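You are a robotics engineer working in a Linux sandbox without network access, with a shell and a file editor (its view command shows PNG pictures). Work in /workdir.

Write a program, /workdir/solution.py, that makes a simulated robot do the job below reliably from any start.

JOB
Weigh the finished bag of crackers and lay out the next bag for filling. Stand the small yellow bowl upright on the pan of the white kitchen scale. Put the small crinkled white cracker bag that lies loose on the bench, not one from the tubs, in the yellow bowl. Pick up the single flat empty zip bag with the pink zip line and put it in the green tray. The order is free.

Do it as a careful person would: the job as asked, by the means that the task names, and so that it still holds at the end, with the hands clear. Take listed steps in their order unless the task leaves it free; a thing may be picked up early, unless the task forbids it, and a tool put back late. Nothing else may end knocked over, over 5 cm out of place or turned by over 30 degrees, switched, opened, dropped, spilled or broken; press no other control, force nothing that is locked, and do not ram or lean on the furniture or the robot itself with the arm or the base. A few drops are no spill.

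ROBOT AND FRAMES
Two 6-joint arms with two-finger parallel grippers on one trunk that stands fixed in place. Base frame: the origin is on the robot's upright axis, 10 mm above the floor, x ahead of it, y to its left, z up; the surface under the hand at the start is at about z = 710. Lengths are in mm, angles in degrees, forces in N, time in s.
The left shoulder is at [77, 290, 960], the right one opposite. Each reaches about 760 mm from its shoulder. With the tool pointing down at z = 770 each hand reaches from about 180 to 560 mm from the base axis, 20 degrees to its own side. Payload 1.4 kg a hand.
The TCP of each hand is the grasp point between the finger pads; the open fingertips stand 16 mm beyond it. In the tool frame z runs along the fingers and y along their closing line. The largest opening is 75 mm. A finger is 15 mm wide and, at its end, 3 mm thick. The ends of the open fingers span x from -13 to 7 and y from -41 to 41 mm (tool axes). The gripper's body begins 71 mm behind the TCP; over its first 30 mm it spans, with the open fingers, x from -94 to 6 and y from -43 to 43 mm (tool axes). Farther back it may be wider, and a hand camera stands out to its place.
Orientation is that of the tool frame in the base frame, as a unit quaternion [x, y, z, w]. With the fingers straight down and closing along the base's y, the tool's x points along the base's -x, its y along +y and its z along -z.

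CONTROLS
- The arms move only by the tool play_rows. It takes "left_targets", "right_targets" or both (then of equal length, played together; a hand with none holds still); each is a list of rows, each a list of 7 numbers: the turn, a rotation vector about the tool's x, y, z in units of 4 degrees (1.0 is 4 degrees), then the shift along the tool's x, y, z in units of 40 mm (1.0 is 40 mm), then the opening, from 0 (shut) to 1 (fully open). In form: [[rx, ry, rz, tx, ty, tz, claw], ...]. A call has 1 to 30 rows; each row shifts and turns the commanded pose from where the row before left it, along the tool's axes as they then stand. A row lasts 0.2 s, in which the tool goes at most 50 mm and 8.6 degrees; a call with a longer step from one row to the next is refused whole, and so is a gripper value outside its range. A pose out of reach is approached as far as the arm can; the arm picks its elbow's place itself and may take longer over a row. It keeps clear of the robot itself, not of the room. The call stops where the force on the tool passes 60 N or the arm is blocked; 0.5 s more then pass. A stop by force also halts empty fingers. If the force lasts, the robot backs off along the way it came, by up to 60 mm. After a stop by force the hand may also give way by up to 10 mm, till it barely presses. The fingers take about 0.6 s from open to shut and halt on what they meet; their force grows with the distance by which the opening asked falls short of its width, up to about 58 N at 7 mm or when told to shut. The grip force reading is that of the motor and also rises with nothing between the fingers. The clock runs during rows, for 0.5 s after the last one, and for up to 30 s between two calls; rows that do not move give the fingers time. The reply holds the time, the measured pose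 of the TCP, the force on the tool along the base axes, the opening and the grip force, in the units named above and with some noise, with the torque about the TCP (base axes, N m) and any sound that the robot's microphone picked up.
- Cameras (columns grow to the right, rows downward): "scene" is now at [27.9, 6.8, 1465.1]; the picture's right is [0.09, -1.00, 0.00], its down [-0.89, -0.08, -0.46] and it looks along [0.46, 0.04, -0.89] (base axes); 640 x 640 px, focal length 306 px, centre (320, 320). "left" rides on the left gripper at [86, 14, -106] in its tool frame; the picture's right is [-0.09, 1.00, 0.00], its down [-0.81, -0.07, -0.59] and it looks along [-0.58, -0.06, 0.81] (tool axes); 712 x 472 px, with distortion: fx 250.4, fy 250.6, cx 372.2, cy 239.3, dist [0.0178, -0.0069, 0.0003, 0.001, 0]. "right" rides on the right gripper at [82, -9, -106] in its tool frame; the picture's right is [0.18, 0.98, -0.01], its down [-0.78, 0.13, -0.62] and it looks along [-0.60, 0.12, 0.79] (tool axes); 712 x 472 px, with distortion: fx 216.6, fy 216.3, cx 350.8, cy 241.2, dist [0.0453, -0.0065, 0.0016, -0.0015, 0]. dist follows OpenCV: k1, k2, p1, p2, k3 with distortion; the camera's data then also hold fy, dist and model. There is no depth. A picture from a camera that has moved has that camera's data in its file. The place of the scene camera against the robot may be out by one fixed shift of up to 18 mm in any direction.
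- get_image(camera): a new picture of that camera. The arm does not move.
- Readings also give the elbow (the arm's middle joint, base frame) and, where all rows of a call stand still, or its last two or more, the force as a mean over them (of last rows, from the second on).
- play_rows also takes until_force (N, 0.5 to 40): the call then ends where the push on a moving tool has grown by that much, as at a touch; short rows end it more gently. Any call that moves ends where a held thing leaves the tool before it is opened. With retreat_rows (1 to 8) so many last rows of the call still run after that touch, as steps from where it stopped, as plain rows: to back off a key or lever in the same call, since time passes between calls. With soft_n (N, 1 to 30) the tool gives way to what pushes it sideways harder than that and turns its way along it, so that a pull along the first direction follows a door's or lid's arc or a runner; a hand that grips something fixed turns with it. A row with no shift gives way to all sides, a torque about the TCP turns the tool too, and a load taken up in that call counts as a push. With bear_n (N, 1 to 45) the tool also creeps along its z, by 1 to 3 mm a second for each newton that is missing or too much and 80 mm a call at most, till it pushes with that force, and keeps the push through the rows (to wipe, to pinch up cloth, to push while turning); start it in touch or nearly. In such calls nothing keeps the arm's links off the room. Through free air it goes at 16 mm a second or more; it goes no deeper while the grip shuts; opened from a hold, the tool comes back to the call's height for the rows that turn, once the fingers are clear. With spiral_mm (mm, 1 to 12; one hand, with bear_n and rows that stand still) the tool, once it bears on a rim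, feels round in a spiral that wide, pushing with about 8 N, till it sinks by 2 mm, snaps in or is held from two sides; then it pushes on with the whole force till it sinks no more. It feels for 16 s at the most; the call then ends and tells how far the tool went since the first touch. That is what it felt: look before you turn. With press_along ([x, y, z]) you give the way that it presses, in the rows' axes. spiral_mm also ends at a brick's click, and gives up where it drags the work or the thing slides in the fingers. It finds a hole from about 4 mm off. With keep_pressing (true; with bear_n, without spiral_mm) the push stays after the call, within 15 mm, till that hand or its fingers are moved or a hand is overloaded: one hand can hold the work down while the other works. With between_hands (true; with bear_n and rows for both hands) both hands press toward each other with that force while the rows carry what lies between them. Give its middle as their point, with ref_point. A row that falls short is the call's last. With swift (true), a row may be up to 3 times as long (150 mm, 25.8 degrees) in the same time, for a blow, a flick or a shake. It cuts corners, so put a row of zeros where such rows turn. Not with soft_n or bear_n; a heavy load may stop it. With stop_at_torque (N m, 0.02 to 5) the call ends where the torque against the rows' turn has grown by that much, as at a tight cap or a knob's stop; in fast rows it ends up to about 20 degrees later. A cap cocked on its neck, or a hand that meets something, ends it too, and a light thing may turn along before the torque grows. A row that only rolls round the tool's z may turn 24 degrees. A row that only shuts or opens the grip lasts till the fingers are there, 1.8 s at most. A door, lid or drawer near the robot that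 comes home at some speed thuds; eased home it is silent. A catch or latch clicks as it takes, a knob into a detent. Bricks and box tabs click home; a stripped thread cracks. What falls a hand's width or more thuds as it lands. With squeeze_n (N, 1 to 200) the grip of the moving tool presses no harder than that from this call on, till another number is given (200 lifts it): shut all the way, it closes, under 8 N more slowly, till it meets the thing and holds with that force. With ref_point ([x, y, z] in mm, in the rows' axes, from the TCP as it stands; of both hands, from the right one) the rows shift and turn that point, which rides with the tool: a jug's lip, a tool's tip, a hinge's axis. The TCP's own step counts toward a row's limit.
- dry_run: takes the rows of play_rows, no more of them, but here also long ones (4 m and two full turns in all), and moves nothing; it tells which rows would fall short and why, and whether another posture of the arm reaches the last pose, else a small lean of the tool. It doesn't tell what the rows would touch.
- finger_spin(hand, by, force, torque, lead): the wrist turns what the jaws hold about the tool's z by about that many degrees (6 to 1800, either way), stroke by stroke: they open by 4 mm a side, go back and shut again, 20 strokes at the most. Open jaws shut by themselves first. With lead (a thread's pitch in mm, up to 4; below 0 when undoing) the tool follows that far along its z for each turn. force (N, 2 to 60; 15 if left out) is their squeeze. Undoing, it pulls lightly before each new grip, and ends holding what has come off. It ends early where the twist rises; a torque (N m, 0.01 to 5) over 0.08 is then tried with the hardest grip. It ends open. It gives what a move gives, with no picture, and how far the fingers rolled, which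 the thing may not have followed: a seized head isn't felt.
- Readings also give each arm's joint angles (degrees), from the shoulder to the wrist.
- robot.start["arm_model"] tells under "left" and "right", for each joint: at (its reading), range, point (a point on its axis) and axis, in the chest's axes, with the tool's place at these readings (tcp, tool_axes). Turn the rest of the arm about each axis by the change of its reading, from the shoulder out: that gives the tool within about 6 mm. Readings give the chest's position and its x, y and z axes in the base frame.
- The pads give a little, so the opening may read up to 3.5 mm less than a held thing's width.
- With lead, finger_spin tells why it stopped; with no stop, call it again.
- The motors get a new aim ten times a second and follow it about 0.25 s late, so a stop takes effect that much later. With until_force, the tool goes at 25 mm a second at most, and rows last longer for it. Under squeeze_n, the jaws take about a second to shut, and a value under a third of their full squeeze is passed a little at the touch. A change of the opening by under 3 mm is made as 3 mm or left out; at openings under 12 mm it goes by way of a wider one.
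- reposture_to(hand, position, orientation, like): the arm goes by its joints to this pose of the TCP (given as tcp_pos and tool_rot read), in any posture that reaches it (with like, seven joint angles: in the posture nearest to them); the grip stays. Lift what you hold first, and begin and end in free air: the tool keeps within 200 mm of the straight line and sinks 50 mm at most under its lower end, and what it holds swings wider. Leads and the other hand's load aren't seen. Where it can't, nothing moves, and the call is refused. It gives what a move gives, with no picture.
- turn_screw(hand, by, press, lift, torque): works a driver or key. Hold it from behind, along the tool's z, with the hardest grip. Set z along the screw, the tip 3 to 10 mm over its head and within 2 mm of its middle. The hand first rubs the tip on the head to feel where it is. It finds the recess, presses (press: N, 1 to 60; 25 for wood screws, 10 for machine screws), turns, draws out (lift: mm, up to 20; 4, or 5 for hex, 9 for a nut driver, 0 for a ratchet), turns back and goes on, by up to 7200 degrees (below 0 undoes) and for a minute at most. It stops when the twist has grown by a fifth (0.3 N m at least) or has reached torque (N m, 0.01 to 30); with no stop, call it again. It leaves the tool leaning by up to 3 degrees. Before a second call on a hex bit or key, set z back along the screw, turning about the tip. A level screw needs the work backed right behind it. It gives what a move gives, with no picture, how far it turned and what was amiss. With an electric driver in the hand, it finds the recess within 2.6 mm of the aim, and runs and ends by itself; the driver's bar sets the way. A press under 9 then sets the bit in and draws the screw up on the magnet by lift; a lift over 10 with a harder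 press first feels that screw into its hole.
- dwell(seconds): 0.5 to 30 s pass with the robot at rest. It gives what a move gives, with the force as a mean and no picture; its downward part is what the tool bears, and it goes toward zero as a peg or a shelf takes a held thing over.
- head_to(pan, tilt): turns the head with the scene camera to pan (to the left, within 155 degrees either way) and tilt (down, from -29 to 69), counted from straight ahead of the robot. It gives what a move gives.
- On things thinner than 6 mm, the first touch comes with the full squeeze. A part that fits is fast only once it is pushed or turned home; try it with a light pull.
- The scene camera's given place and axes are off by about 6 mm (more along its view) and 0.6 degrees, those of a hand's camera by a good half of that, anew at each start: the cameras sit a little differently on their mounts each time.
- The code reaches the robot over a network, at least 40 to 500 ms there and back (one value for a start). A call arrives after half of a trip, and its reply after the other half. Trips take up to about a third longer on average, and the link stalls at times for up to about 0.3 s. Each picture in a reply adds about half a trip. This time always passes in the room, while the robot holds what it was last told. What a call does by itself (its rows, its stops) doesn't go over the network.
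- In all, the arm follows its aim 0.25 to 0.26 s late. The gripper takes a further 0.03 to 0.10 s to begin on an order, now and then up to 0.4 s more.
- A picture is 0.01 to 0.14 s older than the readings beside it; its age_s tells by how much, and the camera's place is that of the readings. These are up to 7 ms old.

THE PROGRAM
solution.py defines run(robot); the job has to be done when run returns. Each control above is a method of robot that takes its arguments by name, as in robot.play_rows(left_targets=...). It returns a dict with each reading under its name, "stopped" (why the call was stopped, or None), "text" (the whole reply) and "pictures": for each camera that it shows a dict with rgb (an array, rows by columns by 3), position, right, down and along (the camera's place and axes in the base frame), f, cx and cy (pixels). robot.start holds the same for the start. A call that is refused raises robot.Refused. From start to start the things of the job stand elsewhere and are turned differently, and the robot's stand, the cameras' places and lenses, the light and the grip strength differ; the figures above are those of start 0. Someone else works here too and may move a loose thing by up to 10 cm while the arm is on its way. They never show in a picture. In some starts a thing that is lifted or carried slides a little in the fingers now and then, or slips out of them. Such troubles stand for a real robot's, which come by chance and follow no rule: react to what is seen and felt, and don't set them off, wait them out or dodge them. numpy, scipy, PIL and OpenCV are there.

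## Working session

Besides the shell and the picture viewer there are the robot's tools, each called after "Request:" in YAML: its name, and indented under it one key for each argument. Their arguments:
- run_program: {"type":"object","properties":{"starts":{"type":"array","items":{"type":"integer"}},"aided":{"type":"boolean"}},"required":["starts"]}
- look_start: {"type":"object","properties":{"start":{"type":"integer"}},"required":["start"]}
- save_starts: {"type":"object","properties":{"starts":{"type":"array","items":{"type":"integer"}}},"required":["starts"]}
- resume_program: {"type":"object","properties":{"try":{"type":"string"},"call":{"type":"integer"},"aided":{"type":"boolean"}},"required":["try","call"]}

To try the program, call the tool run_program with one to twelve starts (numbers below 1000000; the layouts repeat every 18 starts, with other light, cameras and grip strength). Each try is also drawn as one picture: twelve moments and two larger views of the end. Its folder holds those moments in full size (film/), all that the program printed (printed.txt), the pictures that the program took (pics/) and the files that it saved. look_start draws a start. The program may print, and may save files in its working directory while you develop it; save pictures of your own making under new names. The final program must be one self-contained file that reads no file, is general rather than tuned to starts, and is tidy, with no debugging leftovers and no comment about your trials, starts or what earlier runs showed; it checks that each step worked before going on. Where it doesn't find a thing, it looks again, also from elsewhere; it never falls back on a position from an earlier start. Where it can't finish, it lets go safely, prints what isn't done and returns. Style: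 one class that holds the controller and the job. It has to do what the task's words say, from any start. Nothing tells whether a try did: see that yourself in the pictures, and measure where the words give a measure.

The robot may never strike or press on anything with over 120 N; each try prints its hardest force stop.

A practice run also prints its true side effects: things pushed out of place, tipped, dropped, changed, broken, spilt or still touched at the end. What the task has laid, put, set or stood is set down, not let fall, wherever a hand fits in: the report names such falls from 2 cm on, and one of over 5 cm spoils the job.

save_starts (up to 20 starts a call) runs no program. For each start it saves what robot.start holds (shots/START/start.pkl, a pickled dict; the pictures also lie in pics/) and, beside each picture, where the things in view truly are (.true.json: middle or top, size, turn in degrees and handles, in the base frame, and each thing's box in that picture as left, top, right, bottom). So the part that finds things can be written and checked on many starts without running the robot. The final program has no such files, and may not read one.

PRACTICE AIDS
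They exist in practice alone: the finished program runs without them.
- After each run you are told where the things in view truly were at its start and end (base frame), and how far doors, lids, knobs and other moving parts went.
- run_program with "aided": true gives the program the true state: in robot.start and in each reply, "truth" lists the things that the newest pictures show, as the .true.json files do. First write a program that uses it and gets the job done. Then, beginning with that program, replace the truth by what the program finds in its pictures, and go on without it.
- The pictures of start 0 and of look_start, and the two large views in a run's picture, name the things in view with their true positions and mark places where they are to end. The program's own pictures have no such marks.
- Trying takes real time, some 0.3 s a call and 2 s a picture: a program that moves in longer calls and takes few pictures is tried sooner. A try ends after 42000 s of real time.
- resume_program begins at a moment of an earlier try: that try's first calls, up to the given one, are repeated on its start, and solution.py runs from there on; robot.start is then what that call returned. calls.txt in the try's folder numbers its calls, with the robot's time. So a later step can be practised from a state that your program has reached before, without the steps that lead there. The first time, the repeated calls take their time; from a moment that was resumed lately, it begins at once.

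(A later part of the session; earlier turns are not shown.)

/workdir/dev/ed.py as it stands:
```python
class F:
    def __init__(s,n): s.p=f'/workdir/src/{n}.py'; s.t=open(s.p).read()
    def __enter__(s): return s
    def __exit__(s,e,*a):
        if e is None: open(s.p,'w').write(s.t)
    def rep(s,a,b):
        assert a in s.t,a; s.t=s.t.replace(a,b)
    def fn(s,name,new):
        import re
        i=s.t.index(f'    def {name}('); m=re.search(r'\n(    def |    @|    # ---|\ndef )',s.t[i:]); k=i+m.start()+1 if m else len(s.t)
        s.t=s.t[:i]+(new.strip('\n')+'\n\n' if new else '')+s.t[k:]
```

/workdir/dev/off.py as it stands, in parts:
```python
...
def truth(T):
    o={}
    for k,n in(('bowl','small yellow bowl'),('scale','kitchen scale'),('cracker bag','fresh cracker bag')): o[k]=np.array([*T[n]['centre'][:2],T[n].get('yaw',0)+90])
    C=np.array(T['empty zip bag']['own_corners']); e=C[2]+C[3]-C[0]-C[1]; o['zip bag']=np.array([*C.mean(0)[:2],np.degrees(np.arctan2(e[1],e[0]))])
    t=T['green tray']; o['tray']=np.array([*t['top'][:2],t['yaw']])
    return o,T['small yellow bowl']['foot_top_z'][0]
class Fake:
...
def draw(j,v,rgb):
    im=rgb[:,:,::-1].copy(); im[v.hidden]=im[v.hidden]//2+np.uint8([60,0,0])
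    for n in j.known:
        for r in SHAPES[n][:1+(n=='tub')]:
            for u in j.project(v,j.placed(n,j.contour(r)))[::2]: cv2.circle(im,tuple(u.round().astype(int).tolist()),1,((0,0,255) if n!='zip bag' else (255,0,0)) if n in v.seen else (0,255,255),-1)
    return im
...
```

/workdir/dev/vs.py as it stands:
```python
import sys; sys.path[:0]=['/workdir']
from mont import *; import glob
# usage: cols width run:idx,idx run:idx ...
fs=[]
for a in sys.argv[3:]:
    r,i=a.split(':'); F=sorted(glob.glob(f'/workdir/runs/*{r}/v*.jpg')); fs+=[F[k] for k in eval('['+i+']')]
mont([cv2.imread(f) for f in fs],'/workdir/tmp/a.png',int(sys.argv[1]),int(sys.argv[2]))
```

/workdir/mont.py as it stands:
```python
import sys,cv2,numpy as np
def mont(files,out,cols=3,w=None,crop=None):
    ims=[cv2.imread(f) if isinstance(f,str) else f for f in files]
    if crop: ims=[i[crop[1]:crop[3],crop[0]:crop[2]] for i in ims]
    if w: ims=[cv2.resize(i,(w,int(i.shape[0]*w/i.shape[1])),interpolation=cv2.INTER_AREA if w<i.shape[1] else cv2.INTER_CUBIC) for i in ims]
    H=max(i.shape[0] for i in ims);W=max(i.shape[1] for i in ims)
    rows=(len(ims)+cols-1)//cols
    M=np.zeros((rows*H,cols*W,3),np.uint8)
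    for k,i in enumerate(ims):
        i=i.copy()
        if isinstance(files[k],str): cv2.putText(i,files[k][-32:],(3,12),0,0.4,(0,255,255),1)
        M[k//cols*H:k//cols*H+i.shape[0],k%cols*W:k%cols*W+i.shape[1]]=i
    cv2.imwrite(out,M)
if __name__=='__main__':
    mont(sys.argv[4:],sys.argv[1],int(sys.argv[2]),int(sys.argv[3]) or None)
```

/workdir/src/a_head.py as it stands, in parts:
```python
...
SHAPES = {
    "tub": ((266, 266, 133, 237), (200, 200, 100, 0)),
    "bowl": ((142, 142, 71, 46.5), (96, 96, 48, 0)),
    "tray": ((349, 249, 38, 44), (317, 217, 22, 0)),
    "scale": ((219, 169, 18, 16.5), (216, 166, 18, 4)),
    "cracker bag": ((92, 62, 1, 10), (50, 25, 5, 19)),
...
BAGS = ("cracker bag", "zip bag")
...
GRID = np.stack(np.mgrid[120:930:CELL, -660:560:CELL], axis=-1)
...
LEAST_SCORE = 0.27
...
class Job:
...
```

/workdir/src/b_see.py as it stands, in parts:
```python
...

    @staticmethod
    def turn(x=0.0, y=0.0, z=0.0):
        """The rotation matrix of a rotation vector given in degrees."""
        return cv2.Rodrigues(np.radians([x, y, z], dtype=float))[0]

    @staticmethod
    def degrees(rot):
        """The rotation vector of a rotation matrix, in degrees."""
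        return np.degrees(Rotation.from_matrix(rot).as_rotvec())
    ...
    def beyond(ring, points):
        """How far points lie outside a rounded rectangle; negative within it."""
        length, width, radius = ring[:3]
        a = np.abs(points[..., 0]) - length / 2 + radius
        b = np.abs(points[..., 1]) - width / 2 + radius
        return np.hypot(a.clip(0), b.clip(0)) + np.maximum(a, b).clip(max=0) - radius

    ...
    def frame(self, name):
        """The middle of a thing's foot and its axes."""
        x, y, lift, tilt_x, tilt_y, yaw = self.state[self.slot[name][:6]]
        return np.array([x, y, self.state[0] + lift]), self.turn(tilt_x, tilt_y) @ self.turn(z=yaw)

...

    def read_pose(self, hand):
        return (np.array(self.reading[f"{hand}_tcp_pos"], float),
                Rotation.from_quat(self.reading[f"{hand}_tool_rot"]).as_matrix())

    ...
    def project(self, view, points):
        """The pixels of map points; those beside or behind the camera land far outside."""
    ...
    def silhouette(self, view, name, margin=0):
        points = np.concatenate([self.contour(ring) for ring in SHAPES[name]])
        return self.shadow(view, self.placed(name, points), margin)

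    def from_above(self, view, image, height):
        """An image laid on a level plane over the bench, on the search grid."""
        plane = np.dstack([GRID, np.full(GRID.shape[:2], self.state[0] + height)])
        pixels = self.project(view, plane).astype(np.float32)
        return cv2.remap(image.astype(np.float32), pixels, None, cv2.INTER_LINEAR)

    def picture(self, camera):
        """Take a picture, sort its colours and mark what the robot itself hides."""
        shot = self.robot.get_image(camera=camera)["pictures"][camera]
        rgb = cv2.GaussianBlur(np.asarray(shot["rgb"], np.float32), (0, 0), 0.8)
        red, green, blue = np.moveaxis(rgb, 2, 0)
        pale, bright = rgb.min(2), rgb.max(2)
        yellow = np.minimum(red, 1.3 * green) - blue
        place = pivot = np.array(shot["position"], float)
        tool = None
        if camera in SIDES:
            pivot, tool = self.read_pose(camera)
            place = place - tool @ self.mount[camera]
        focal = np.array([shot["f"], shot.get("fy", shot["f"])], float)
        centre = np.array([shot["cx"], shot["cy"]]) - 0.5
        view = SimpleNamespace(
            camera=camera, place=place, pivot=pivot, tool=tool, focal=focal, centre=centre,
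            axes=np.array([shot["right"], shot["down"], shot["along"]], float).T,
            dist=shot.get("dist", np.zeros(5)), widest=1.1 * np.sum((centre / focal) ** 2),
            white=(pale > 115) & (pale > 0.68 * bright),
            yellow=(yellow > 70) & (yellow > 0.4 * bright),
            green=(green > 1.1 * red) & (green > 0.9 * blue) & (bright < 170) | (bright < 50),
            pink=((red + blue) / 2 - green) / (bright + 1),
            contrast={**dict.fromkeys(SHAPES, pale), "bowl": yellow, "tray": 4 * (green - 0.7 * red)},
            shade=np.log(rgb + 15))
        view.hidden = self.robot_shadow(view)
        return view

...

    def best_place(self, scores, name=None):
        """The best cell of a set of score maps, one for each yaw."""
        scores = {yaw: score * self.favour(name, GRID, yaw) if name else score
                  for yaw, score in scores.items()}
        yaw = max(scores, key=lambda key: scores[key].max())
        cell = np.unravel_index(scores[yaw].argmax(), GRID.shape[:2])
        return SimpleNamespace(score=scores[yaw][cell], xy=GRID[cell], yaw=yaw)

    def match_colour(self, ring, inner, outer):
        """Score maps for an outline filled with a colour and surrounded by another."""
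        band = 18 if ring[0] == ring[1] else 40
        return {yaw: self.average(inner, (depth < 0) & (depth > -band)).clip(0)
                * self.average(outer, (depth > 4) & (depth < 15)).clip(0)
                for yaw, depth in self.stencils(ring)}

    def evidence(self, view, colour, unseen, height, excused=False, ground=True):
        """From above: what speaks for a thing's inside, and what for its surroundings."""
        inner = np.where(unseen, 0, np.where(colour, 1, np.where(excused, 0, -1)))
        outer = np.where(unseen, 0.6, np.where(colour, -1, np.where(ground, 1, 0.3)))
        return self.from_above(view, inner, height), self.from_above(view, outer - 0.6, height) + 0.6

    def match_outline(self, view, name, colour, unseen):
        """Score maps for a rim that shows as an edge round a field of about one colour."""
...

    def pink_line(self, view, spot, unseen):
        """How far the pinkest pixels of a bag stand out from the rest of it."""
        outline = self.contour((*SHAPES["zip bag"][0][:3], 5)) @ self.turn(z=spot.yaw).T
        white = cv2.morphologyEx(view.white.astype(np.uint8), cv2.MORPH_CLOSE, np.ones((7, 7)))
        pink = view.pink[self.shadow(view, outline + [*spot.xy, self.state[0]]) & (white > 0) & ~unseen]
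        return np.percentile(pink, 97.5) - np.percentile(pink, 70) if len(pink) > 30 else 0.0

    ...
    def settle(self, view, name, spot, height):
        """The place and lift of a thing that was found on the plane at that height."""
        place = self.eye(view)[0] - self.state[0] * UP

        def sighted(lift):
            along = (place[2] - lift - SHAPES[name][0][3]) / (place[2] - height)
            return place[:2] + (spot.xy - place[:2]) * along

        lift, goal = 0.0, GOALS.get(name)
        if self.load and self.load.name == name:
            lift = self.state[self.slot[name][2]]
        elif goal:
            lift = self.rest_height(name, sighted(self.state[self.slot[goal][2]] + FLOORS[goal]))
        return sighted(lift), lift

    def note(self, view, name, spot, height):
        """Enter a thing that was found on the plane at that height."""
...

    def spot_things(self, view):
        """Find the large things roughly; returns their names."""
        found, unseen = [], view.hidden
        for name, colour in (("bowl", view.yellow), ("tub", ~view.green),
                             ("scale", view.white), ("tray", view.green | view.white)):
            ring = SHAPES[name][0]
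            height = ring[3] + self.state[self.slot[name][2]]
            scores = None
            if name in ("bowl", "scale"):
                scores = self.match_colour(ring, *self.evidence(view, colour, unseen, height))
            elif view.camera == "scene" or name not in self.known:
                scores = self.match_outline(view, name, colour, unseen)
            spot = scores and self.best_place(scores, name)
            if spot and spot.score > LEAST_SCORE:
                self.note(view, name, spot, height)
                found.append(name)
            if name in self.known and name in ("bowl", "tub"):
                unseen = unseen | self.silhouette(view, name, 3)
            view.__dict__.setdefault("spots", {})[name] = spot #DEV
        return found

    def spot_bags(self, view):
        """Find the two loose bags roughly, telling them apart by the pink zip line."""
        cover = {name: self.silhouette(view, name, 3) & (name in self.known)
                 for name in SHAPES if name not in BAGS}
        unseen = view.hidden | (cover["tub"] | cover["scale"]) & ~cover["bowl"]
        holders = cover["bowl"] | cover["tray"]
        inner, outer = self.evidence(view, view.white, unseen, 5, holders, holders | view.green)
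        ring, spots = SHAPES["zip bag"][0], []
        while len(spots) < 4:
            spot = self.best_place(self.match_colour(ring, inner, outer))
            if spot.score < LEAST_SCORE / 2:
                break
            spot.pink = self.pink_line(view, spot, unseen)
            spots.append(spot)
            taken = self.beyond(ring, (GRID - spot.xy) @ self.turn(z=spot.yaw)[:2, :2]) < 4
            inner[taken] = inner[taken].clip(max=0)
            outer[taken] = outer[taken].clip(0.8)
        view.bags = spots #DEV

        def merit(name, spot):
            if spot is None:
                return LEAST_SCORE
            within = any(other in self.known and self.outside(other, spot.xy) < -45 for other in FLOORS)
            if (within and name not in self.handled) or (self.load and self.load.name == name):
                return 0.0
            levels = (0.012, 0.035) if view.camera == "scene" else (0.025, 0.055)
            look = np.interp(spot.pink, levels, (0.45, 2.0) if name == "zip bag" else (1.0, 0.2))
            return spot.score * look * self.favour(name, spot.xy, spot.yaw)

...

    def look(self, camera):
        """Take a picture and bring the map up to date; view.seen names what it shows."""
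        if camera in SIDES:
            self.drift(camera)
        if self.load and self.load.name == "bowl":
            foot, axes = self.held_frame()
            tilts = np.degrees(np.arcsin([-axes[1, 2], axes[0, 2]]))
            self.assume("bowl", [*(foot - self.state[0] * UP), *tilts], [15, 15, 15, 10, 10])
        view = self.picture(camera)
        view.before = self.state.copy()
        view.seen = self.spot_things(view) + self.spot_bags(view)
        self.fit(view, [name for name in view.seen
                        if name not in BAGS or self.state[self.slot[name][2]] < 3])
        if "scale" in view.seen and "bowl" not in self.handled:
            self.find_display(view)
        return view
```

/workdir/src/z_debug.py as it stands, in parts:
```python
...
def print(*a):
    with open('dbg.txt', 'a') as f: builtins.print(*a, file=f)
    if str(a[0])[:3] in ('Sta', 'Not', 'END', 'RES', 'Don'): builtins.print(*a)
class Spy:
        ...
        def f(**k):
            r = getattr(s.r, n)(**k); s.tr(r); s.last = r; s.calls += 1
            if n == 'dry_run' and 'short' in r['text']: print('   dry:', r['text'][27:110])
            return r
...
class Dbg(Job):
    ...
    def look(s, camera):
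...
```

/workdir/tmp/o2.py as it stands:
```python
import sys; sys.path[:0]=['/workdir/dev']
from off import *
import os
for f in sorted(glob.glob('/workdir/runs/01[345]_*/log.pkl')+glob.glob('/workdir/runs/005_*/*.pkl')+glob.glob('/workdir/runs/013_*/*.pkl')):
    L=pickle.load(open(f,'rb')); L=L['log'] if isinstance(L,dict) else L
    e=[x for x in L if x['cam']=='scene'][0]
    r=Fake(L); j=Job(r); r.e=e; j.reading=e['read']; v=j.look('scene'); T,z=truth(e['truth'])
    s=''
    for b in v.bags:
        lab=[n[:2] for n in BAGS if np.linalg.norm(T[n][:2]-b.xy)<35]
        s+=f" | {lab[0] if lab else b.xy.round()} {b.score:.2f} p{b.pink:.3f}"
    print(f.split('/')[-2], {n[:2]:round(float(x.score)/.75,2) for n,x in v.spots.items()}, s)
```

View /workdir/tmp/a.png

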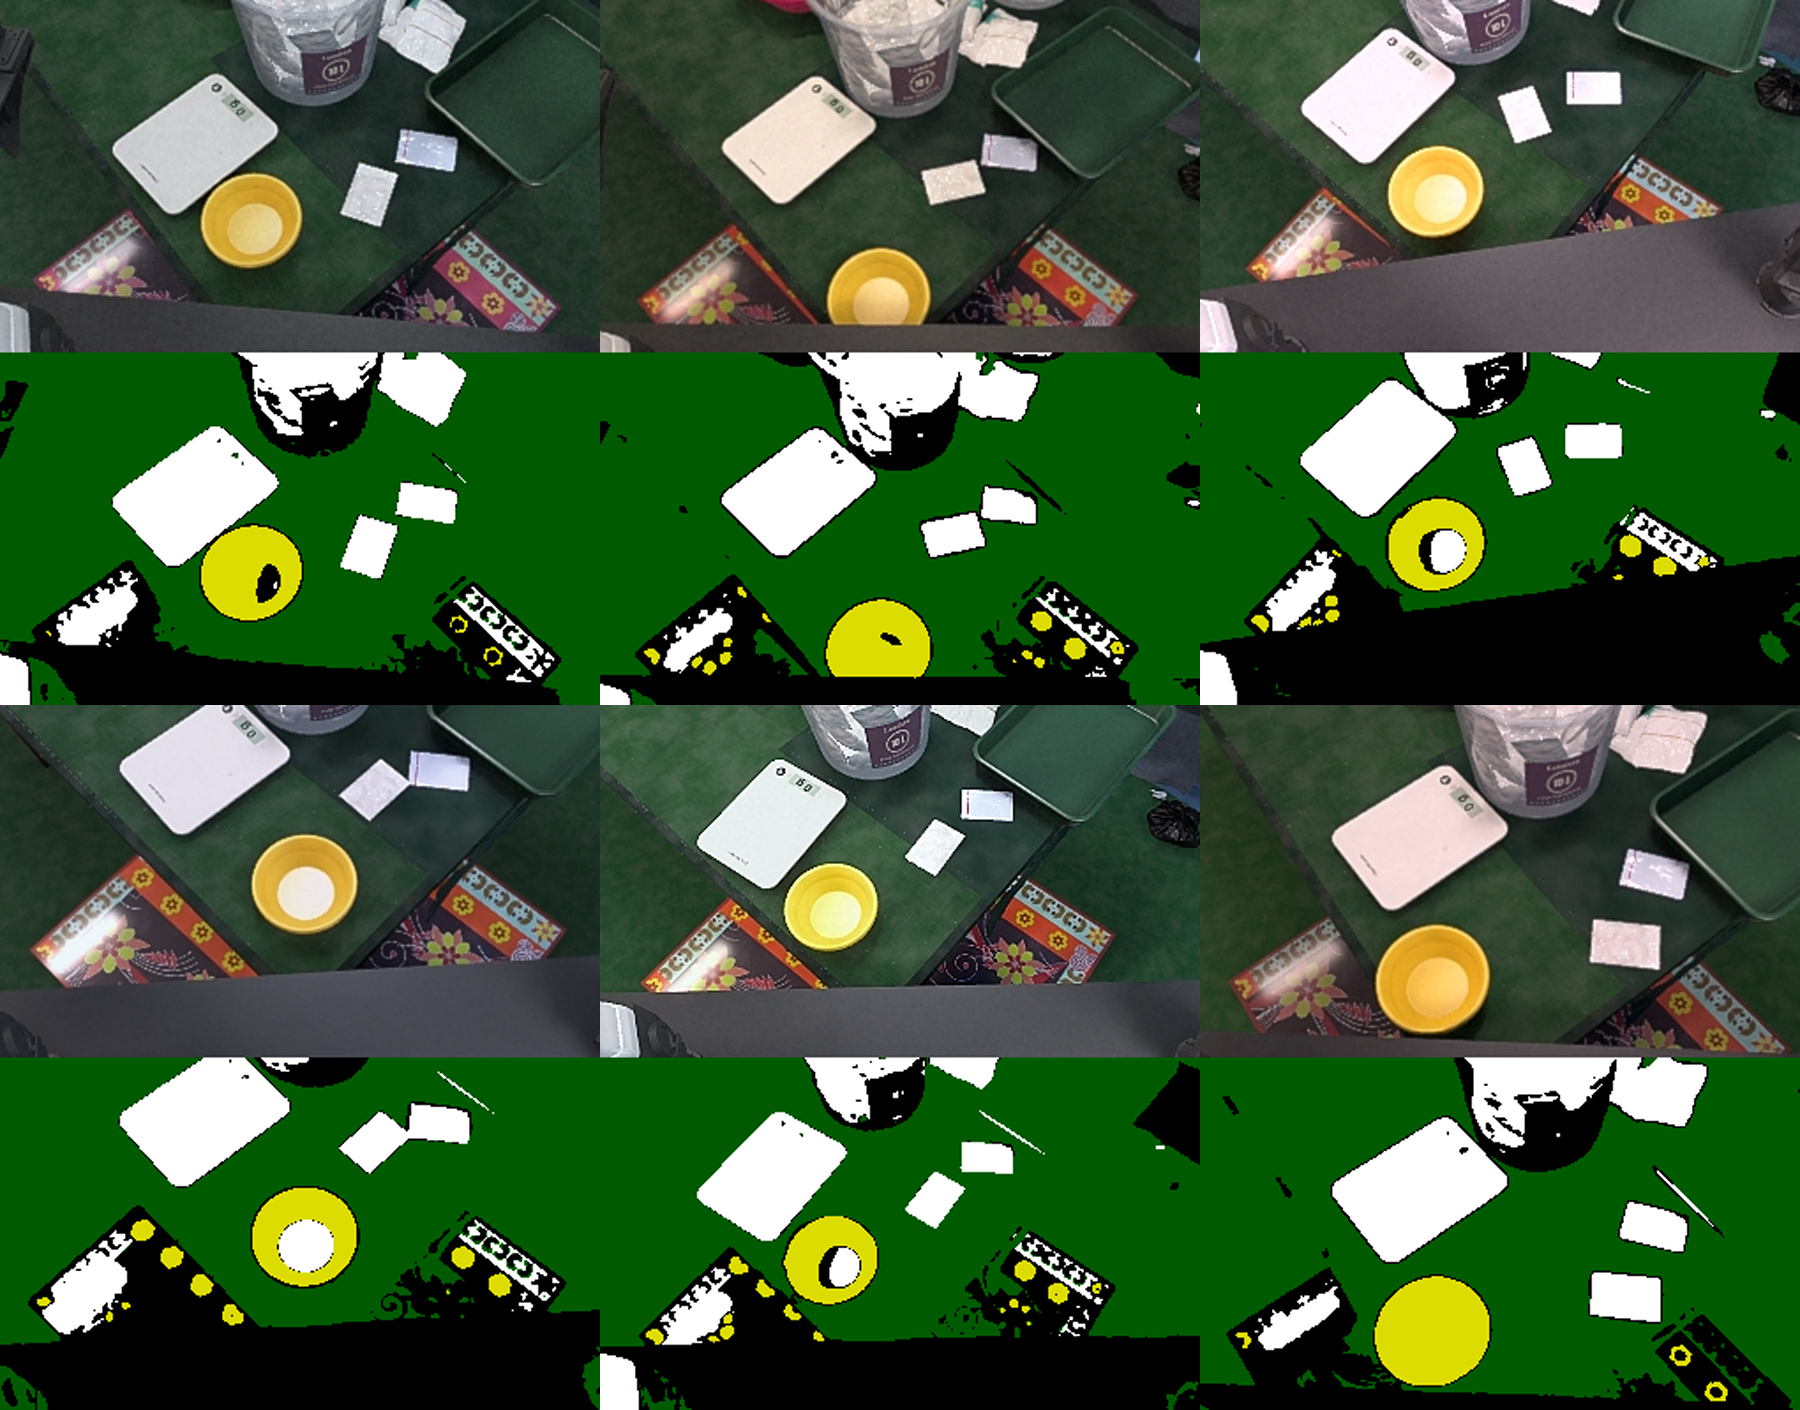

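```bash
cd /workdir && cp -r src tmp/src_v1 && python3 - <<'E'
import sys; sys.path.insert(0,'dev')
from ed import F
with F('b_see') as f:
    f.rep("""            green=(green > 1.1 * red) & (green > 0.9 * blue) & (bright < 170) | (bright < 50),
""","""            green=(green > 1.1 * red) & (green > 0.9 * blue) & (bright < 170) | (bright < 50),
            benchlike=np.interp((red + 15) / (green + 15), (0.95, 1.1, 1.25), (1, 0.5, -0.2)),
""")
    f.fn('favour','''
    def favour(self, view, name, xy, yaw):
        """How likely a place is for a thing, by where it was last seen."""
        if name not in self.known:
            return 0.75 * view.wide
        length, width = SHAPES[name][0][:2]
        twist = abs((yaw - self.state[self.slot[name][5]] + 90) % 180 - 90) * (length != width)
        away = np.hypot(np.linalg.norm(xy - self.frame(name)[0][:2], axis=-1), twist)
        return np.interp(away, (0, 25, 55, 150, 190), (1, 0.95, 0.65, 0.6, 0.5 * view.wide))
''')
    f.fn('best_place','''
    @staticmethod
    def best_place(scores):
        """The best cell of a set of score maps, one for each yaw."""
        yaw = max(scores, key=lambda key: scores[key].max())
        cell = np.unravel_index(scores[yaw].argmax(), GRID.shape[:2])
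        return SimpleNamespace(score=scores[yaw][cell], xy=GRID[cell], yaw=yaw)
''')
    f.rep("excused=False, ground=True):","excused=False, ground=1.0):")
    f.rep("np.where(colour, -1, np.where(ground, 1, 0.3)))","np.where(colour, -1, ground))")
    f.fn('pink_line','''
    def pink_line(self, cells, pink):
        """How far the pinkest straight line through these cells stands out from the rest."""
        if len(cells) < 30:
            return 0.0
        best = 0.0
        for yaw in range(0, 180, 10):
            across = cells @ self.turn(z=yaw)[:2, 0]
            for shift in (0, 0.5):
                line = ((across - across.min()) / 5 + shift).astype(int)
                mean = np.bincount(line, pink - np.median(pink)) / np.bincount(line).clip(20)
                best = max(best, mean.max())
        return best
''')
    f.fn('spot_things','''
    def spot_things(self, view):
        """Find the large things roughly; returns their names."""
        found, unseen = [], view.hidden
        for name, colour in (("bowl", view.yellow), ("tub", ~view.green),
                             ("scale", view.white), ("tray", view.green)):
            ring = SHAPES[name][0]
            height = ring[3] + self.state[self.slot[name][2]]
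            scores = {}
            if name in ("bowl", "scale"):
                scores = self.match_colour(ring, *self.evidence(view, colour, unseen, height))
            elif view.camera == "scene" or name not in self.known:
                scores = self.match_outline(view, name, colour, unseen)
            if scores and not self.holds(name):
                spot = self.best_place({yaw: score * self.favour(view, name, GRID, yaw)
                                        for yaw, score in scores.items()})
                view.__dict__.setdefault("spots", {})[name] = spot #DEV
                if spot.score > LEAST_SCORE:
                    self.note(view, name, spot, height)
                    found.append(name)
            if name in self.known and name in ("bowl", "tub"):
                unseen = unseen | self.silhouette(view, name, 3)
        return found
''')
    f.rep("""        inner, outer = self.evidence(view, view.white, unseen, 5, holders, holders | view.green)
""","""        ground = np.where(holders, 1, view.benchlike)
        inner, outer = self.evidence(view, view.white, unseen, 5, holders, ground)
        white = cv2.morphologyEx(inner, cv2.MORPH_CLOSE, np.ones((5, 5))) > 0.9
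        pink = self.from_above(view, view.pink, 5)
""")
    f.rep("""            spot.pink = self.pink_line(view, spot, unseen)
            spots.append(spot)
            taken = self.beyond(ring, (GRID - spot.xy) @ self.turn(z=spot.yaw)[:2, :2]) < 4
""","""            taken = self.beyond(ring, (GRID - spot.xy) @ self.turn(z=spot.yaw)[:2, :2]) < 4
            spot.pink = self.pink_line(GRID[taken & white], pink[taken & white])
            spots.append(spot)
""")
    f.rep("while len(spots) < 4:","while len(spots) < 6:")
    f.rep("spot.score < LEAST_SCORE / 2","spot.score < LEAST_SCORE / 3")
    f.rep("self.favour(name, spot.xy, spot.yaw)","self.favour(view, name, spot.xy, spot.yaw)")
    f.rep("(self.load and self.load.name == name):\n                return 0.0","self.holds(name):\n                return 0.0")
    f.rep("""        if self.load and self.load.name == name:
            lift = self.state[self.slot[name][2]]
        elif goal:""","""        if goal:""")
    f.rep("""    def read_pose(self, hand):""","""    def holds(self, name):
        return self.load is not None and self.load.name == name

    def read_pose(self, hand):""")
    f.rep("def look(self, camera):","def look(self, camera, wide=False):")
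    f.rep("view.before = self.state.copy()","view.wide, view.before = wide, self.state.copy()")
E
sed -i "s/j.look('scene')/j.look('scene',True)/; s/+glob.glob('\/workdir\/runs\/013_\*\/\*.pkl')//" tmp/o2.py; time python3 tmp/o2.py
```

```text
005_start0 {'bo': 0.93, 'tu': 0.64, 'sc': 0.89, 'tr': 0.6}  | cr 0.94 p0.007 | zi 0.89 p0.032 | [246. 369.] 0.26 p0.107 | [ 648. -120.] 0.19 p0.003 | [ 735. -129.] 0.23 p0.005 | [717. -60.] 0.39 p0.004
005_start4 {'bo': 0.94, 'tu': 0.56, 'sc': 0.79, 'tr': 0.69}  | cr 0.93 p0.007 | zi 0.86 p0.043 | [879. -81.] 0.23 p0.003 | [810. -81.] 0.37 p0.002 | [819. -12.] 0.44 p0.003 | [873.   6.] 0.14 p0.002
005_start7 {'bo': 0.98, 'tu': 0.55, 'sc': 0.9, 'tr': 0.73}  | cr 0.94 p0.004 | zi 0.89 p0.047 | [ 714. -222.] 0.20 p0.001 | [ 795. -249.] 0.26 p0.001 | [ 780. -168.] 0.36 p0.001 | [ 852. -192.] 0.32 p0.002
013_start19 {'bo': 0.99, 'tu': 0.56, 'sc': 0.9, 'tr': 0.71}  | cr 0.98 p0.006 | zi 0.89 p0.035 | [ 660. -171.] 0.20 p0.006 | [ 744. -192.] 0.24 p0.005 | [ 729. -111.] 0.33 p0.009 | [ 768. -156.] 0.25 p0.004
013_start20 {'bo': 0.98, 'tu': 0.53, 'sc': 0.84, 'tr': 0.71}  | cr 0.86 p0.006 | zi 0.95 p0.050 | [312.  18.] 0.69 p0.014 | [ 696. -237.] 0.20 p0.002 | [ 783. -255.] 0.24 p0.003 | [ 762. -180.] 0.39 p0.005
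013_start21 {'bo': 0.54, 'tu': 0.59, 'sc': 0.81, 'tr': 0.63}  | cr 0.87 p0.004 | zi 0.88 p0.025 | [ 801. -156.] 0.24 p0.004 | [ 735. -144.] 0.34 p0.004 | [750. -87.] 0.49 p0.003 | [255. 360.] 0.09 p0.076
013_start23 {'bo': 0.98, 'tu': 0.43, 'sc': 0.85, 'tr': 0.71}  | cr 0.97 p0.009 | zi 0.90 p0.047 | [ 696. -123.] 0.20 p0.008 | [ 774. -147.] 0.26 p0.003 | [762. -72.] 0.30 p0.006 | [825. -87.] 0.29 p0.009
013_start26 {'bo': 0.79, 'tu': 0.58, 'sc': 0.92, 'tr': 0.67}  | cr 0.97 p0.005 | zi 0.92 p0.026 | [ 717. -171.] 0.19 p0.004 | [ 795. -201.] 0.28 p0.005 | [ 780. -120.] 0.33 p0.006 | [ 849. -150.] 0.34 p0.009
013_start28 {'bo': 0.95, 'tu': 0.57, 'sc': 0.86, 'tr': 0.73}  | cr 0.98 p0.006 | zi 0.97 p0.025 | [ 660. -186.] 0.18 p0.004 | [ 747. -204.] 0.23 p0.005 | [ 720. -126.] 0.32 p0.003 | [ 798. -147.] 0.33 p0.003
013_start29 {'bo': 0.93, 'tu': 0.52, 'sc': 0.95, 'tr': 0.7}  | cr 0.94 p0.005 | zi 0.90 p0.044 | [300. 144.] 0.46 p0.028 | [243. 372.] 0.24 p0.063 | [ 714. -102.] 0.19 p0.004 | [ 795. -117.] 0.28 p0.006
013_start30 {'bo': 0.95, 'tu': 0.61, 'sc': 0.9, 'tr': 0.68}  | cr 0.95 p0.004 | [285.  99.] 0.42 p0.029 | zi 0.34 p0.035 | [ 783. -141.] 0.27 p0.002 | [ 708. -135.] 0.35 p0.004 | [726. -78.] 0.48 p0.006
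013_start32 {'bo': 0.94, 'tu': 0.6, 'sc': 0.82, 'tr': 0.7}  | zi 0.94 p0.057 | cr 0.92 p0.011 | [291.  93.] 0.57 p0.031 | [249. 327.] 0.22 p0.045 | [ 651. -177.] 0.16 p0.002 | [ 720. -222.] 0.30 p0.003
013_start33 {'bo': 0.8, 'tu': 0.65, 'sc': 0.85, 'tr': 0.74}  | zi 0.94 p0.019 | cr 0.92 p0.007 | [ 756. -219.] 0.27 p0.001 | [ 681. -204.] 0.35 p0.002 | [ 702. -141.] 0.54 p0.002 | [ 885. -312.] 0.11 p0.007
013_start34 {'bo': 0.94, 'tu': 0.57, 'sc': 0.93, 'tr': 0.74}  | cr 0.95 p0.003 | zi 0.92 p0.040 | [ 717. -195.] 0.19 p0.002 | [ 804. -210.] 0.21 p0.002 | [ 774. -126.] 0.32 p0.006 | [ 834. -168.] 0.43 p0.009
013_start35 {'bo': 0.99, 'tu': 0.61, 'sc': 0.82, 'tr': 0.69}  | cr 0.97 p0.007 | zi 0.85 p0.026 | [249. 351.] 0.21 p0.043 | [ 720. -102.] 0.18 p0.001 | [ 801. -126.] 0.29 p0.001 | [780. -42.] 0.31 p0.003
014_start32 {'bo': 0.93, 'tu': 0.59, 'sc': 0.81, 'tr': 0.7}  | zi 0.94 p0.060 | cr 0.92 p0.012 | [282.  96.] 0.65 p0.042 | [258. 336.] 0.20 p0.035 | [ 651. -180.] 0.15 p0.003 | [ 720. -225.] 0.29 p0.004
015_start20 {'bo': 0.98, 'tu': 0.54, 'sc': 0.82, 'tr': 0.7}  | cr 0.86 p0.006 | zi 0.95 p0.048 | [312.  18.] 0.68 p0.011 | [ 699. -231.] 0.20 p0.002 | [ 780. -255.] 0.27 p0.004 | [ 765. -177.] 0.40 p0.004
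015_start21 {'bo': 0.54, 'tu': 0.6, 'sc': 0.82, 'tr': 0.65}  | cr 0.87 p0.004 | zi 0.88 p0.026 | [ 801. -156.] 0.23 p0.003 | [ 735. -147.] 0.33 p0.002 | [750. -84.] 0.51 p0.003 | [252. 360.] 0.11 p0.059
015_start22 {'bo': 0.9, 'tu': 0.58, 'sc': 0.78, 'tr': 0.65}  | cr 0.83 p0.006 | zi 0.79 p0.048 | [ 789. -108.] 0.13 p0.004 | [801. -15.] 0.23 p0.005 | [864. -90.] 0.28 p0.003 | [867. -21.] 0.35 p0.004
015_start30 {'bo': 0.93, 'tu': 0.57, 'sc': 0.9, 'tr': 0.68}  | cr 0.95 p0.004 | zi 0.33 p0.036 | [ 786. -135.] 0.27 p0.003 | [ 720. -132.] 0.34 p0.006 | [726. -75.] 0.47 p0.008 | [288. 120.] 0.24 p0.013
real	0m53.740s
user	0m52.575s
sys	0m0.836s
```

```bash
cd /workdir && python3 - <<'E'
import sys; sys.path.insert(0,'dev')
from ed import F
with F('b_see') as f:
    f.rep("""            benchlike=np.interp((red + 15) / (green + 15), (0.95, 1.1, 1.25), (1, 0.5, -0.2)),
""","")
    f.rep("np.where(holders, 1, view.benchlike)","np.where(holders | view.green, 1, 0 if view.wide else 0.4)")
    f.rep("outer[taken] = outer[taken].clip(0.8)","outer[taken] = outer[taken].clip(np.interp(spot.score, (0.25, 0.4), (-1, 0.8)))")
    f.rep("while len(spots) < 6:","while len(spots) < 5:")
E
cat > tmp/o2.py <<'E'
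import sys; sys.path[:0]=['/workdir/dev']
from off import *
from multiprocessing import Pool
cv2.setNumThreads(1)
def one(f):
    L=pickle.load(open(f,'rb')); L=L['log'] if isinstance(L,dict) else L[:3]
    r=Fake(L); j=Job(r); o=[]
    for e in L:
        r.e=e; j.reading=e['read']; v=j.look(e['cam'],True); T,z=truth(L[-1]['truth'])
        s=''
        for b in v.bags:
            lab=[n[:2] for n in BAGS+('bowl',) if np.linalg.norm(T[n][:2]-b.xy)<42]
            o.append((e['cam']=='scene',lab[0] if lab else 'x',round(float(b.score),2),round(float(b.pink),3),f.split('/')[-2]))
    return o
R=sum(Pool(2).map(one,sorted(glob.glob('/workdir/runs/01[345]_*/log.pkl'))),[])
for sc in(1,0):
    for l in('cr','zi','x'):
        A=[r for r in R if r[0]==sc and r[1]==l]
        print(sc,l,len(A),'score',np.percentile([a[2] for a in A],[0,10,50,90,100])*100,'pink',np.percentile([a[3] for a in A],[0,10,50,90,100])*1000)
        if l=='x': print([a[2:4] for a in A if a[3]>.012])
E
time python3 tmp/o2.py
```

```text
multiprocessing.pool.RemoteTraceback: 
"""
Traceback (most recent call last):
  File "/workdir/tmp/o2.py", line 9, in one
    r.e=e; j.reading=e['read']; v=j.look(e['cam'],True); T,z=truth(L[-1]['truth'])
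                                                             ~~~~~^^^^^^^^^^^^^^^^
  File "/workdir/dev/off.py", line 10, in truth
    t=T['green tray']; o['tray']=np.array([*t['top'][:2],t['yaw']])
                                            ~^^^^^^^
KeyError: 'top'
"""

The above exception was the direct cause of the following exception:

Traceback (most recent call last):
  File "/workdir/tmp/o2.py", line 15, in <module>
    R=sum(Pool(2).map(one,sorted(glob.glob('/workdir/runs/01[345]_*/log.pkl'))),[])
          ~~~~~~~~~~~^^^^^^^^^^^^^^^^^^^^^^^^^^^^^^^^^^^^^^^^^^^^^^^^^^^^^^^^^^
KeyError: 'top'

real	1m16.065s
user	2m20.153s
sys	0m2.356s
```

```bash
cd /workdir && sed -i "s/t\['top'\]\[:2\],t\['yaw'\]/t.get('top',t.get('centre'))[:2],t.get('yaw',0)/" dev/off.py && sed -i "s/truth(L\[-1\]\['truth'\])/truth(L[-1]['truth'] if '013' in f else L[0]['truth'])/" tmp/o2.py && python3 tmp/o2.py 2>&1 | tail -12
```

```text
1 cr 19 score [29.  63.2 82.  94.4 97. ] pink [ 3.   4.   6.   9.4 12. ]
1 zi 18 score [32.  44.9 86.5 89.3 95. ] pink [ 3.  23.2 37.5 52.1 60. ]
1 x 41 score [ 9. 10. 16. 20. 24.] pink [  1.   2.   3.  35. 107.]
[(0.16, 0.107), (0.18, 0.063), (0.2, 0.045), (0.2, 0.035), (0.15, 0.096)]
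0 cr 56 score [ 15.   35.5  90.   98.  100. ] pink [ 2.   4.5  7.  14.5 50. ]
0 zi 65 score [10.  27.2 82.  91.6 98. ] pink [ 21.   75.8  99.  137.4 163. ]
0 x 107 score [ 9.  12.  21.  50.4 87. ] pink [  1.   1.   3.  29. 123.]
[(0.71, 0.029), (0.28, 0.013), (0.83, 0.123), (0.17, 0.015), (0.66, 0.04), (0.17, 0.037), (0.87, 0.033), (0.59, 0.033), (0.19, 0.024), (0.66, 0.022), (0.14, 0.013), (0.69, 0.043), (0.61, 0.046), (0.13, 0.038), (0.35, 0.029), (0.25, 0.016), (0.23, 0.02), (0.31, 0.021), (0.66, 0.03), (0.33, 0.014), (0.51, 0.114), (0.11, 0.025)]
```

```bash
cd /workdir && python3 - <<'E'
s=open('tmp/o2.py').read()
s=s.replace("    return o\n","""            if (not lab and b.score>.45) or (lab==['zi'] and b.pink<.01):
                im=draw(j,v,e['pic']['rgb']); cv2.circle(im,tuple(j.project(v,np.r_[b.xy,j.state[0]]).round().astype(int).tolist()),25,(255,0,255),2); cv2.putText(im,f'{o[-1][1:]}',(3,25),0,.8,(0,255,255),2); cv2.imwrite(f'/workdir/tmp/fp_{o[-1][-1]}_{len(o)}.png',im if im.shape[0]<500 else cv2.resize(im[110:428,80:560],(712,472)))
    return o
""")
s+="mont([cv2.imread(f) for f in sorted(glob.glob('/workdir/tmp/fp_*'))],'/workdir/tmp/a.png',4,450)\n"
open('tmp/o2.py','w').write(s)
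E
python3 tmp/o2.py >/dev/null
```

```text
(no output)
```

View /workdir/tmp/a.png

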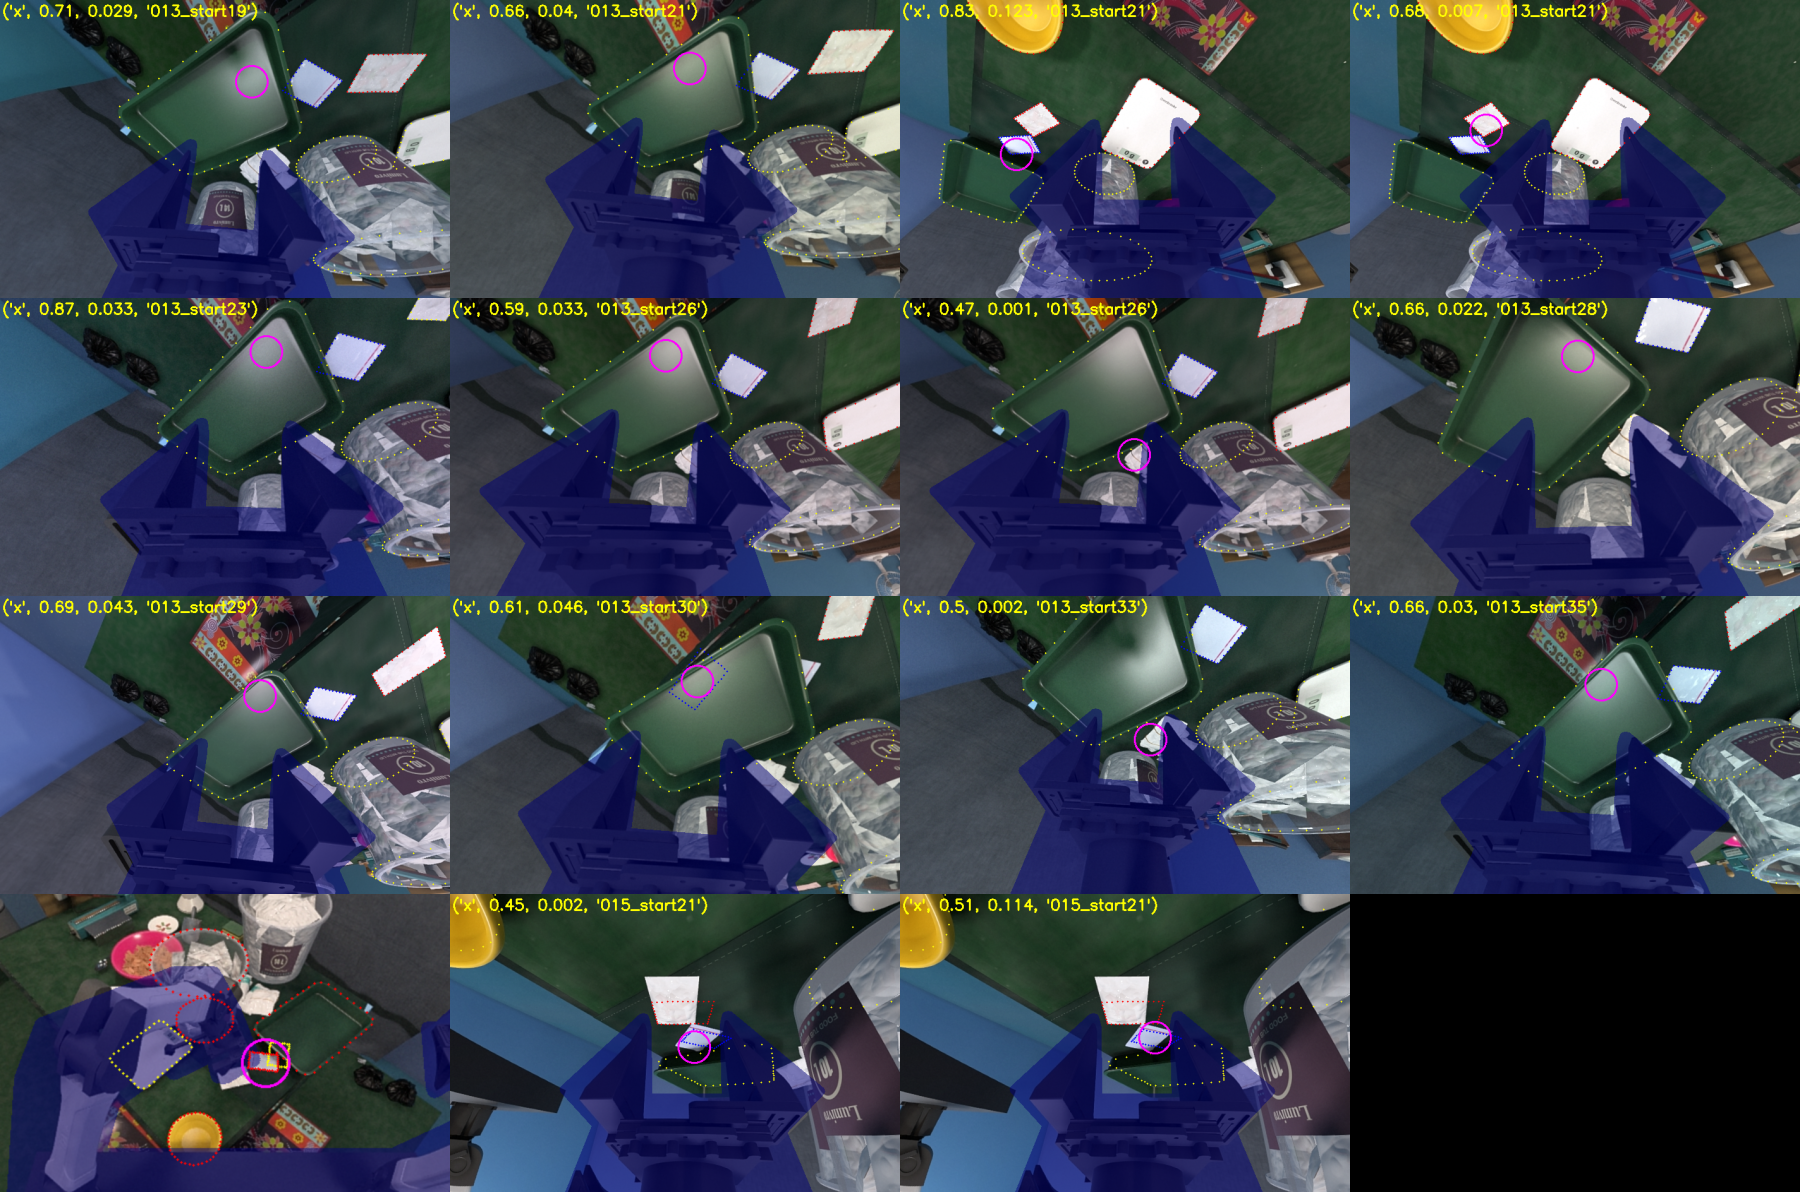

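```bash
cd /workdir && head -22 runs/015_start21/printed.txt | cut -c1-200
```

```text
  mv l [270. 460. 285.] [-0.  0. -0.] x1 err [-2.6 -1.3  0. ] [ 0.3  0.2 -0.2] F[-5. -5. -4.] g75.0
MOUNT left [-3.  0.  0.]
  mv r [ 270. -460.  285.] [-0.  0. -0.] x1 err [-3.7  1.4 -0.5] [ 0.   0.7 -0.3] F[-4.  4. -4.] g75.0
MOUNT right [-4.   0.8  4. ]
10 LOOK 0 scene z721 e[ 2.5  0.9 -2.6 -0.2  0.1  0. ] bo(227,79,-89) tu(671,71,-90) sc(517,236,-43) tr(614,-296,-50) cr(430,-29,-75) zi(494,-127,82)
PLAN cracker bag left cost 6.3 off [ 0.  0. 21.] ypr [-75.  24.   0.] loc [-0. 24. -0.] {'cr': 6} 3.0s
  mv l [421.   5.  99.] [-75.  24.   0.] x1 err [3.5 2.5 5.7] [-0.2 -0.4  0.8] F[-6.  5.  1.] g75.0
19 LOOK 1 left z732 e[ 2.9  4.2 -4.9  4.4  2.1  0. ] cr(425,-37,-75) zi(519,-174,170 h4 t0,0)
  mv l [428.  12. 101.] [-75.  19.   1.] x2 err [-0.6 -0.2 -4.5] [ 0.1  0.7 -0. ] F[ 0.  0. -3.] g75.0
23 LOOK 2 scene z732 e[-1.7 -4.6  5.4 -0.3  0.  -0.1] bo(222,71,-89) tu(665,62,-90) tr(609,-303,-50) cr(425,-37,-75)
PLAN cracker bag left cost 8.5 off [ 0.   0.  25.5] ypr [-67.  24.   9.] loc [ 8. 24.  9.] {'tu': 36, 'cr': 2} 2.8s
  mv l [423.  -0. 102.] [-67.  24.   9.] x1 err [-1.7 -1.6  1.9] [-0.2 -0.3 -1.1] F[ 1. -1. -2.] g75.0
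28 LOOK 3 left z733 e[ 1.6  2.  -5.9  4.1  3.1 -0.3] cr(425,-37,-75) zi(490,-135,82)
  mv l [424. -24.  51.] [-67.  24.   9.] x3 err [ 0.1 -0.7 -1. ] [ 0.  -0.2  0.3] F[-3.  3.  2.] g75.0
34 LOOK 4 left z733 e[ 4.6  5.  -6.1  4.2  2.9 -0.3] cr(424,-37,-76) zi(489,-136,82)
  mv l [424. -37.  26.] [-68.  24.   9.] x2 err [ 1.1 -0.5 -0.7] [0.1 0.1 0.1] F[-5.  4.  2.] g75.0
  fingers 47.0 47.1 0.3
  mv l [426. -38.  92.] [-68.  24.   9.] x2 err [ 0.5 -0.2  1. ] [ 0.  -0.  -0.1] F[ 5. -3. -2.] g46.9
44 LOOK 5 scene z733 e[-2.  -4.2  5.9 -0.4  0.1 -0.1] bo(222,71,-89) tu(664,62,-90) tr(608,-303,-50)
44 LOOK 6 left z733 e[ 4.5  4.9 -6.1  4.2  2.9 -0.3]
Starting over: the cracker bag is not in the fingers
  mv l [427. -38. 105.] [-68.  24.   9.] x1 err [-0.4  0.7 -0.2] [-0.1 -0.1  0. ] F[ 0.  2. -2.] g46.9
```

```bash
cd /workdir && sed -n 22,50p runs/015_start21/printed.txt | cut -c1-170; python3 dev/vs.py 3 600 015_start21:4,5,6,7,11,13
```

```text
  mv l [427. -38. 105.] [-68.  24.   9.] x1 err [-0.4  0.7 -0.2] [-0.1 -0.1  0. ] F[ 0.  2. -2.] g46.9
  mv l [270. 460. 267.] [-0.  0. -0.] x1 err [-0.9 -4.7  1.1] [-0.8 -1.1 -0.4] F[0. 1. 0.] g46.9
55 LOOK 7 scene z733 e[-2.  -4.   6.1 -0.4  0.1 -0.1] bo(222,71,-88) tu(664,62,-90) sc(510,226,-43) tr(608,-304,-50) cr(325,175,-33) zi(488,-136,82)
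PLAN cracker bag left cost 7.3 off [ 0.   0.  25.5] ypr [-33.  -0.   9.] loc [-0.  0.  9.] {'sc': 23, 'bo': 25, 'cr': 3} 2.8s
  mv l [332. 187. 109.] [-33.  -0.   9.] x1 err [-2.8  5.5  1. ] [0.1 0.5 0.4] F[-4.  3. -0.] g75.0
62 LOOK 8 left z733 e[ 0.8  2.6  0.2  1.4  3.3 -1.8] sc(511,226,-43) cr(324,183,-35)
  mv l [327. 187.  53.] [-35.  -0.   9.] x2 err [-1.2  0.8 -1.6] [ 0.3  0.1 -0. ] F[-2.  1.  2.] g75.0
66 LOOK 9 left z733 e[ 2.2 -2.5  3.5  2.5  3.9 -0.6] bo(222,72,-89) sc(512,227,-43) cr(325,178,-34)
  mv l [325. 178.  25.] [-34.  -0.   9.] x2 err [-0.8  0.2 -1.6] [ 0.2 -0.1  0.1] F[1. 0. 1.] g75.0
  fingers 47.0 47.1 0.6
  mv l [324. 178.  92.] [-34.  -0.   9.] x2 err [ 0.1 -0.2  0.2] [-0.2  0.2  0. ] F[-1.  1. -3.] g46.9
76 LOOK 10 scene z733 e[-2.5 -3.5  6.1 -0.3  0.  -0.3] bo(222,72,-89) tu(664,62,-90) tr(607,-304,-50) zi(488,-135,82)
76 LOOK 11 left z733 e[ 2.3 -2.4  2.   2.6  4.1 -0.6] bo(222,72,-89) sc(512,227,-43)
  mv l [273. 125.  92.] [-54.  -0.   9.] x1 err [ 3.4 -2.6  2.9] [-0.5 -0.5  0.4] F[ 6. -3. -1.] g47.1
83 LOOK 12 scene z733 e[-2.5 -3.6  6.3 -0.3  0.1 -0.3] tu(664,62,-90) tr(607,-304,-50) zi(488,-135,82)
83 LOOK 13 left z733 e[ 1.9 -1.7  0.   4.6  2.3 -0.6] bo(222,72,-90) sc(512,227,-43)
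  mv l [222.  72.  92.] [-75.   0.   9.] x1 err [0.5 2.2 0.5] [ 0.3 -0.5  0.2] F[-1.  2.  1.] g46.9
90 LOOK 14 scene z733 e[-2.5 -3.7  6.4 -0.3  0.1 -0.3] tu(664,62,-90) tr(607,-304,-50) zi(488,-135,82)
90 LOOK 15 left z733 e[ 2.3 -1.7  0.2  5.2  2.3 -0.7] zi(460,-124,171)
  mv l [222.  72.  63.] [-75.   0.   9.] x1 err [ 0.8 -2.5  3.6] [-0.3 -0.5 -0.4] F[ 1. -2.  1.] g46.9
  mv l [222.  72.  34.] [-75.   0.   9.] x1 err [-0.6 -0.8 -0.5] [-0.1 -0.1 -0.3] F[0. 1. 1.] g46.9
  fingers 64.0 64.0 0.0
  mv l [228.  74.  77.] [-75.   0.   9.] x1 err [-2.5  3.5 -5.6] [0.9 0.8 0.3] F[-0. -1. -2.] g64.0
  mv l [225.  77. 105.] [-75.  -1.  10.] x1 err [ 0.   1.5 -0.2] [0. 0. 0.] F[-0. -1. -4.] g64.0
  mv l [270. 460. 267.] [-0.  0. -0.] x1 err [ 2.5 -2.3 -0.7] [-0.7 -0.6 -0.8] F[-4. -3. -4.] g64.0
107 LOOK 16 scene z733 e[-2.4 -3.7  6.5 -0.3  0.1 -0.3] bo(222,72,-90) tu(664,62,-90) sc(512,227,-43) tr(607,-304,-50) cr(230,79,-80 h9 t0,0) zi(488,-135,262)
PLAN bowl left cost 4.6 off [-31.5  54.6  40. ] ypr [-60.  12.  30.] loc [30. 12. 30.] {'bo': -13, 'cr': 14} 2.4s
  mv l [304. 140. 112.] [-60.  12.  30.] x1 err [1.  3.6 1.5] [0.3 0.1 1.1] F[-3.  1.  1.] g31.9
114 LOOK 17 left z733 e[ 0.5 -8.6  9.2  4.5  2.8  1.1] bo(222,72,-90) cr(227,89,-70 h9 t0,0)
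```

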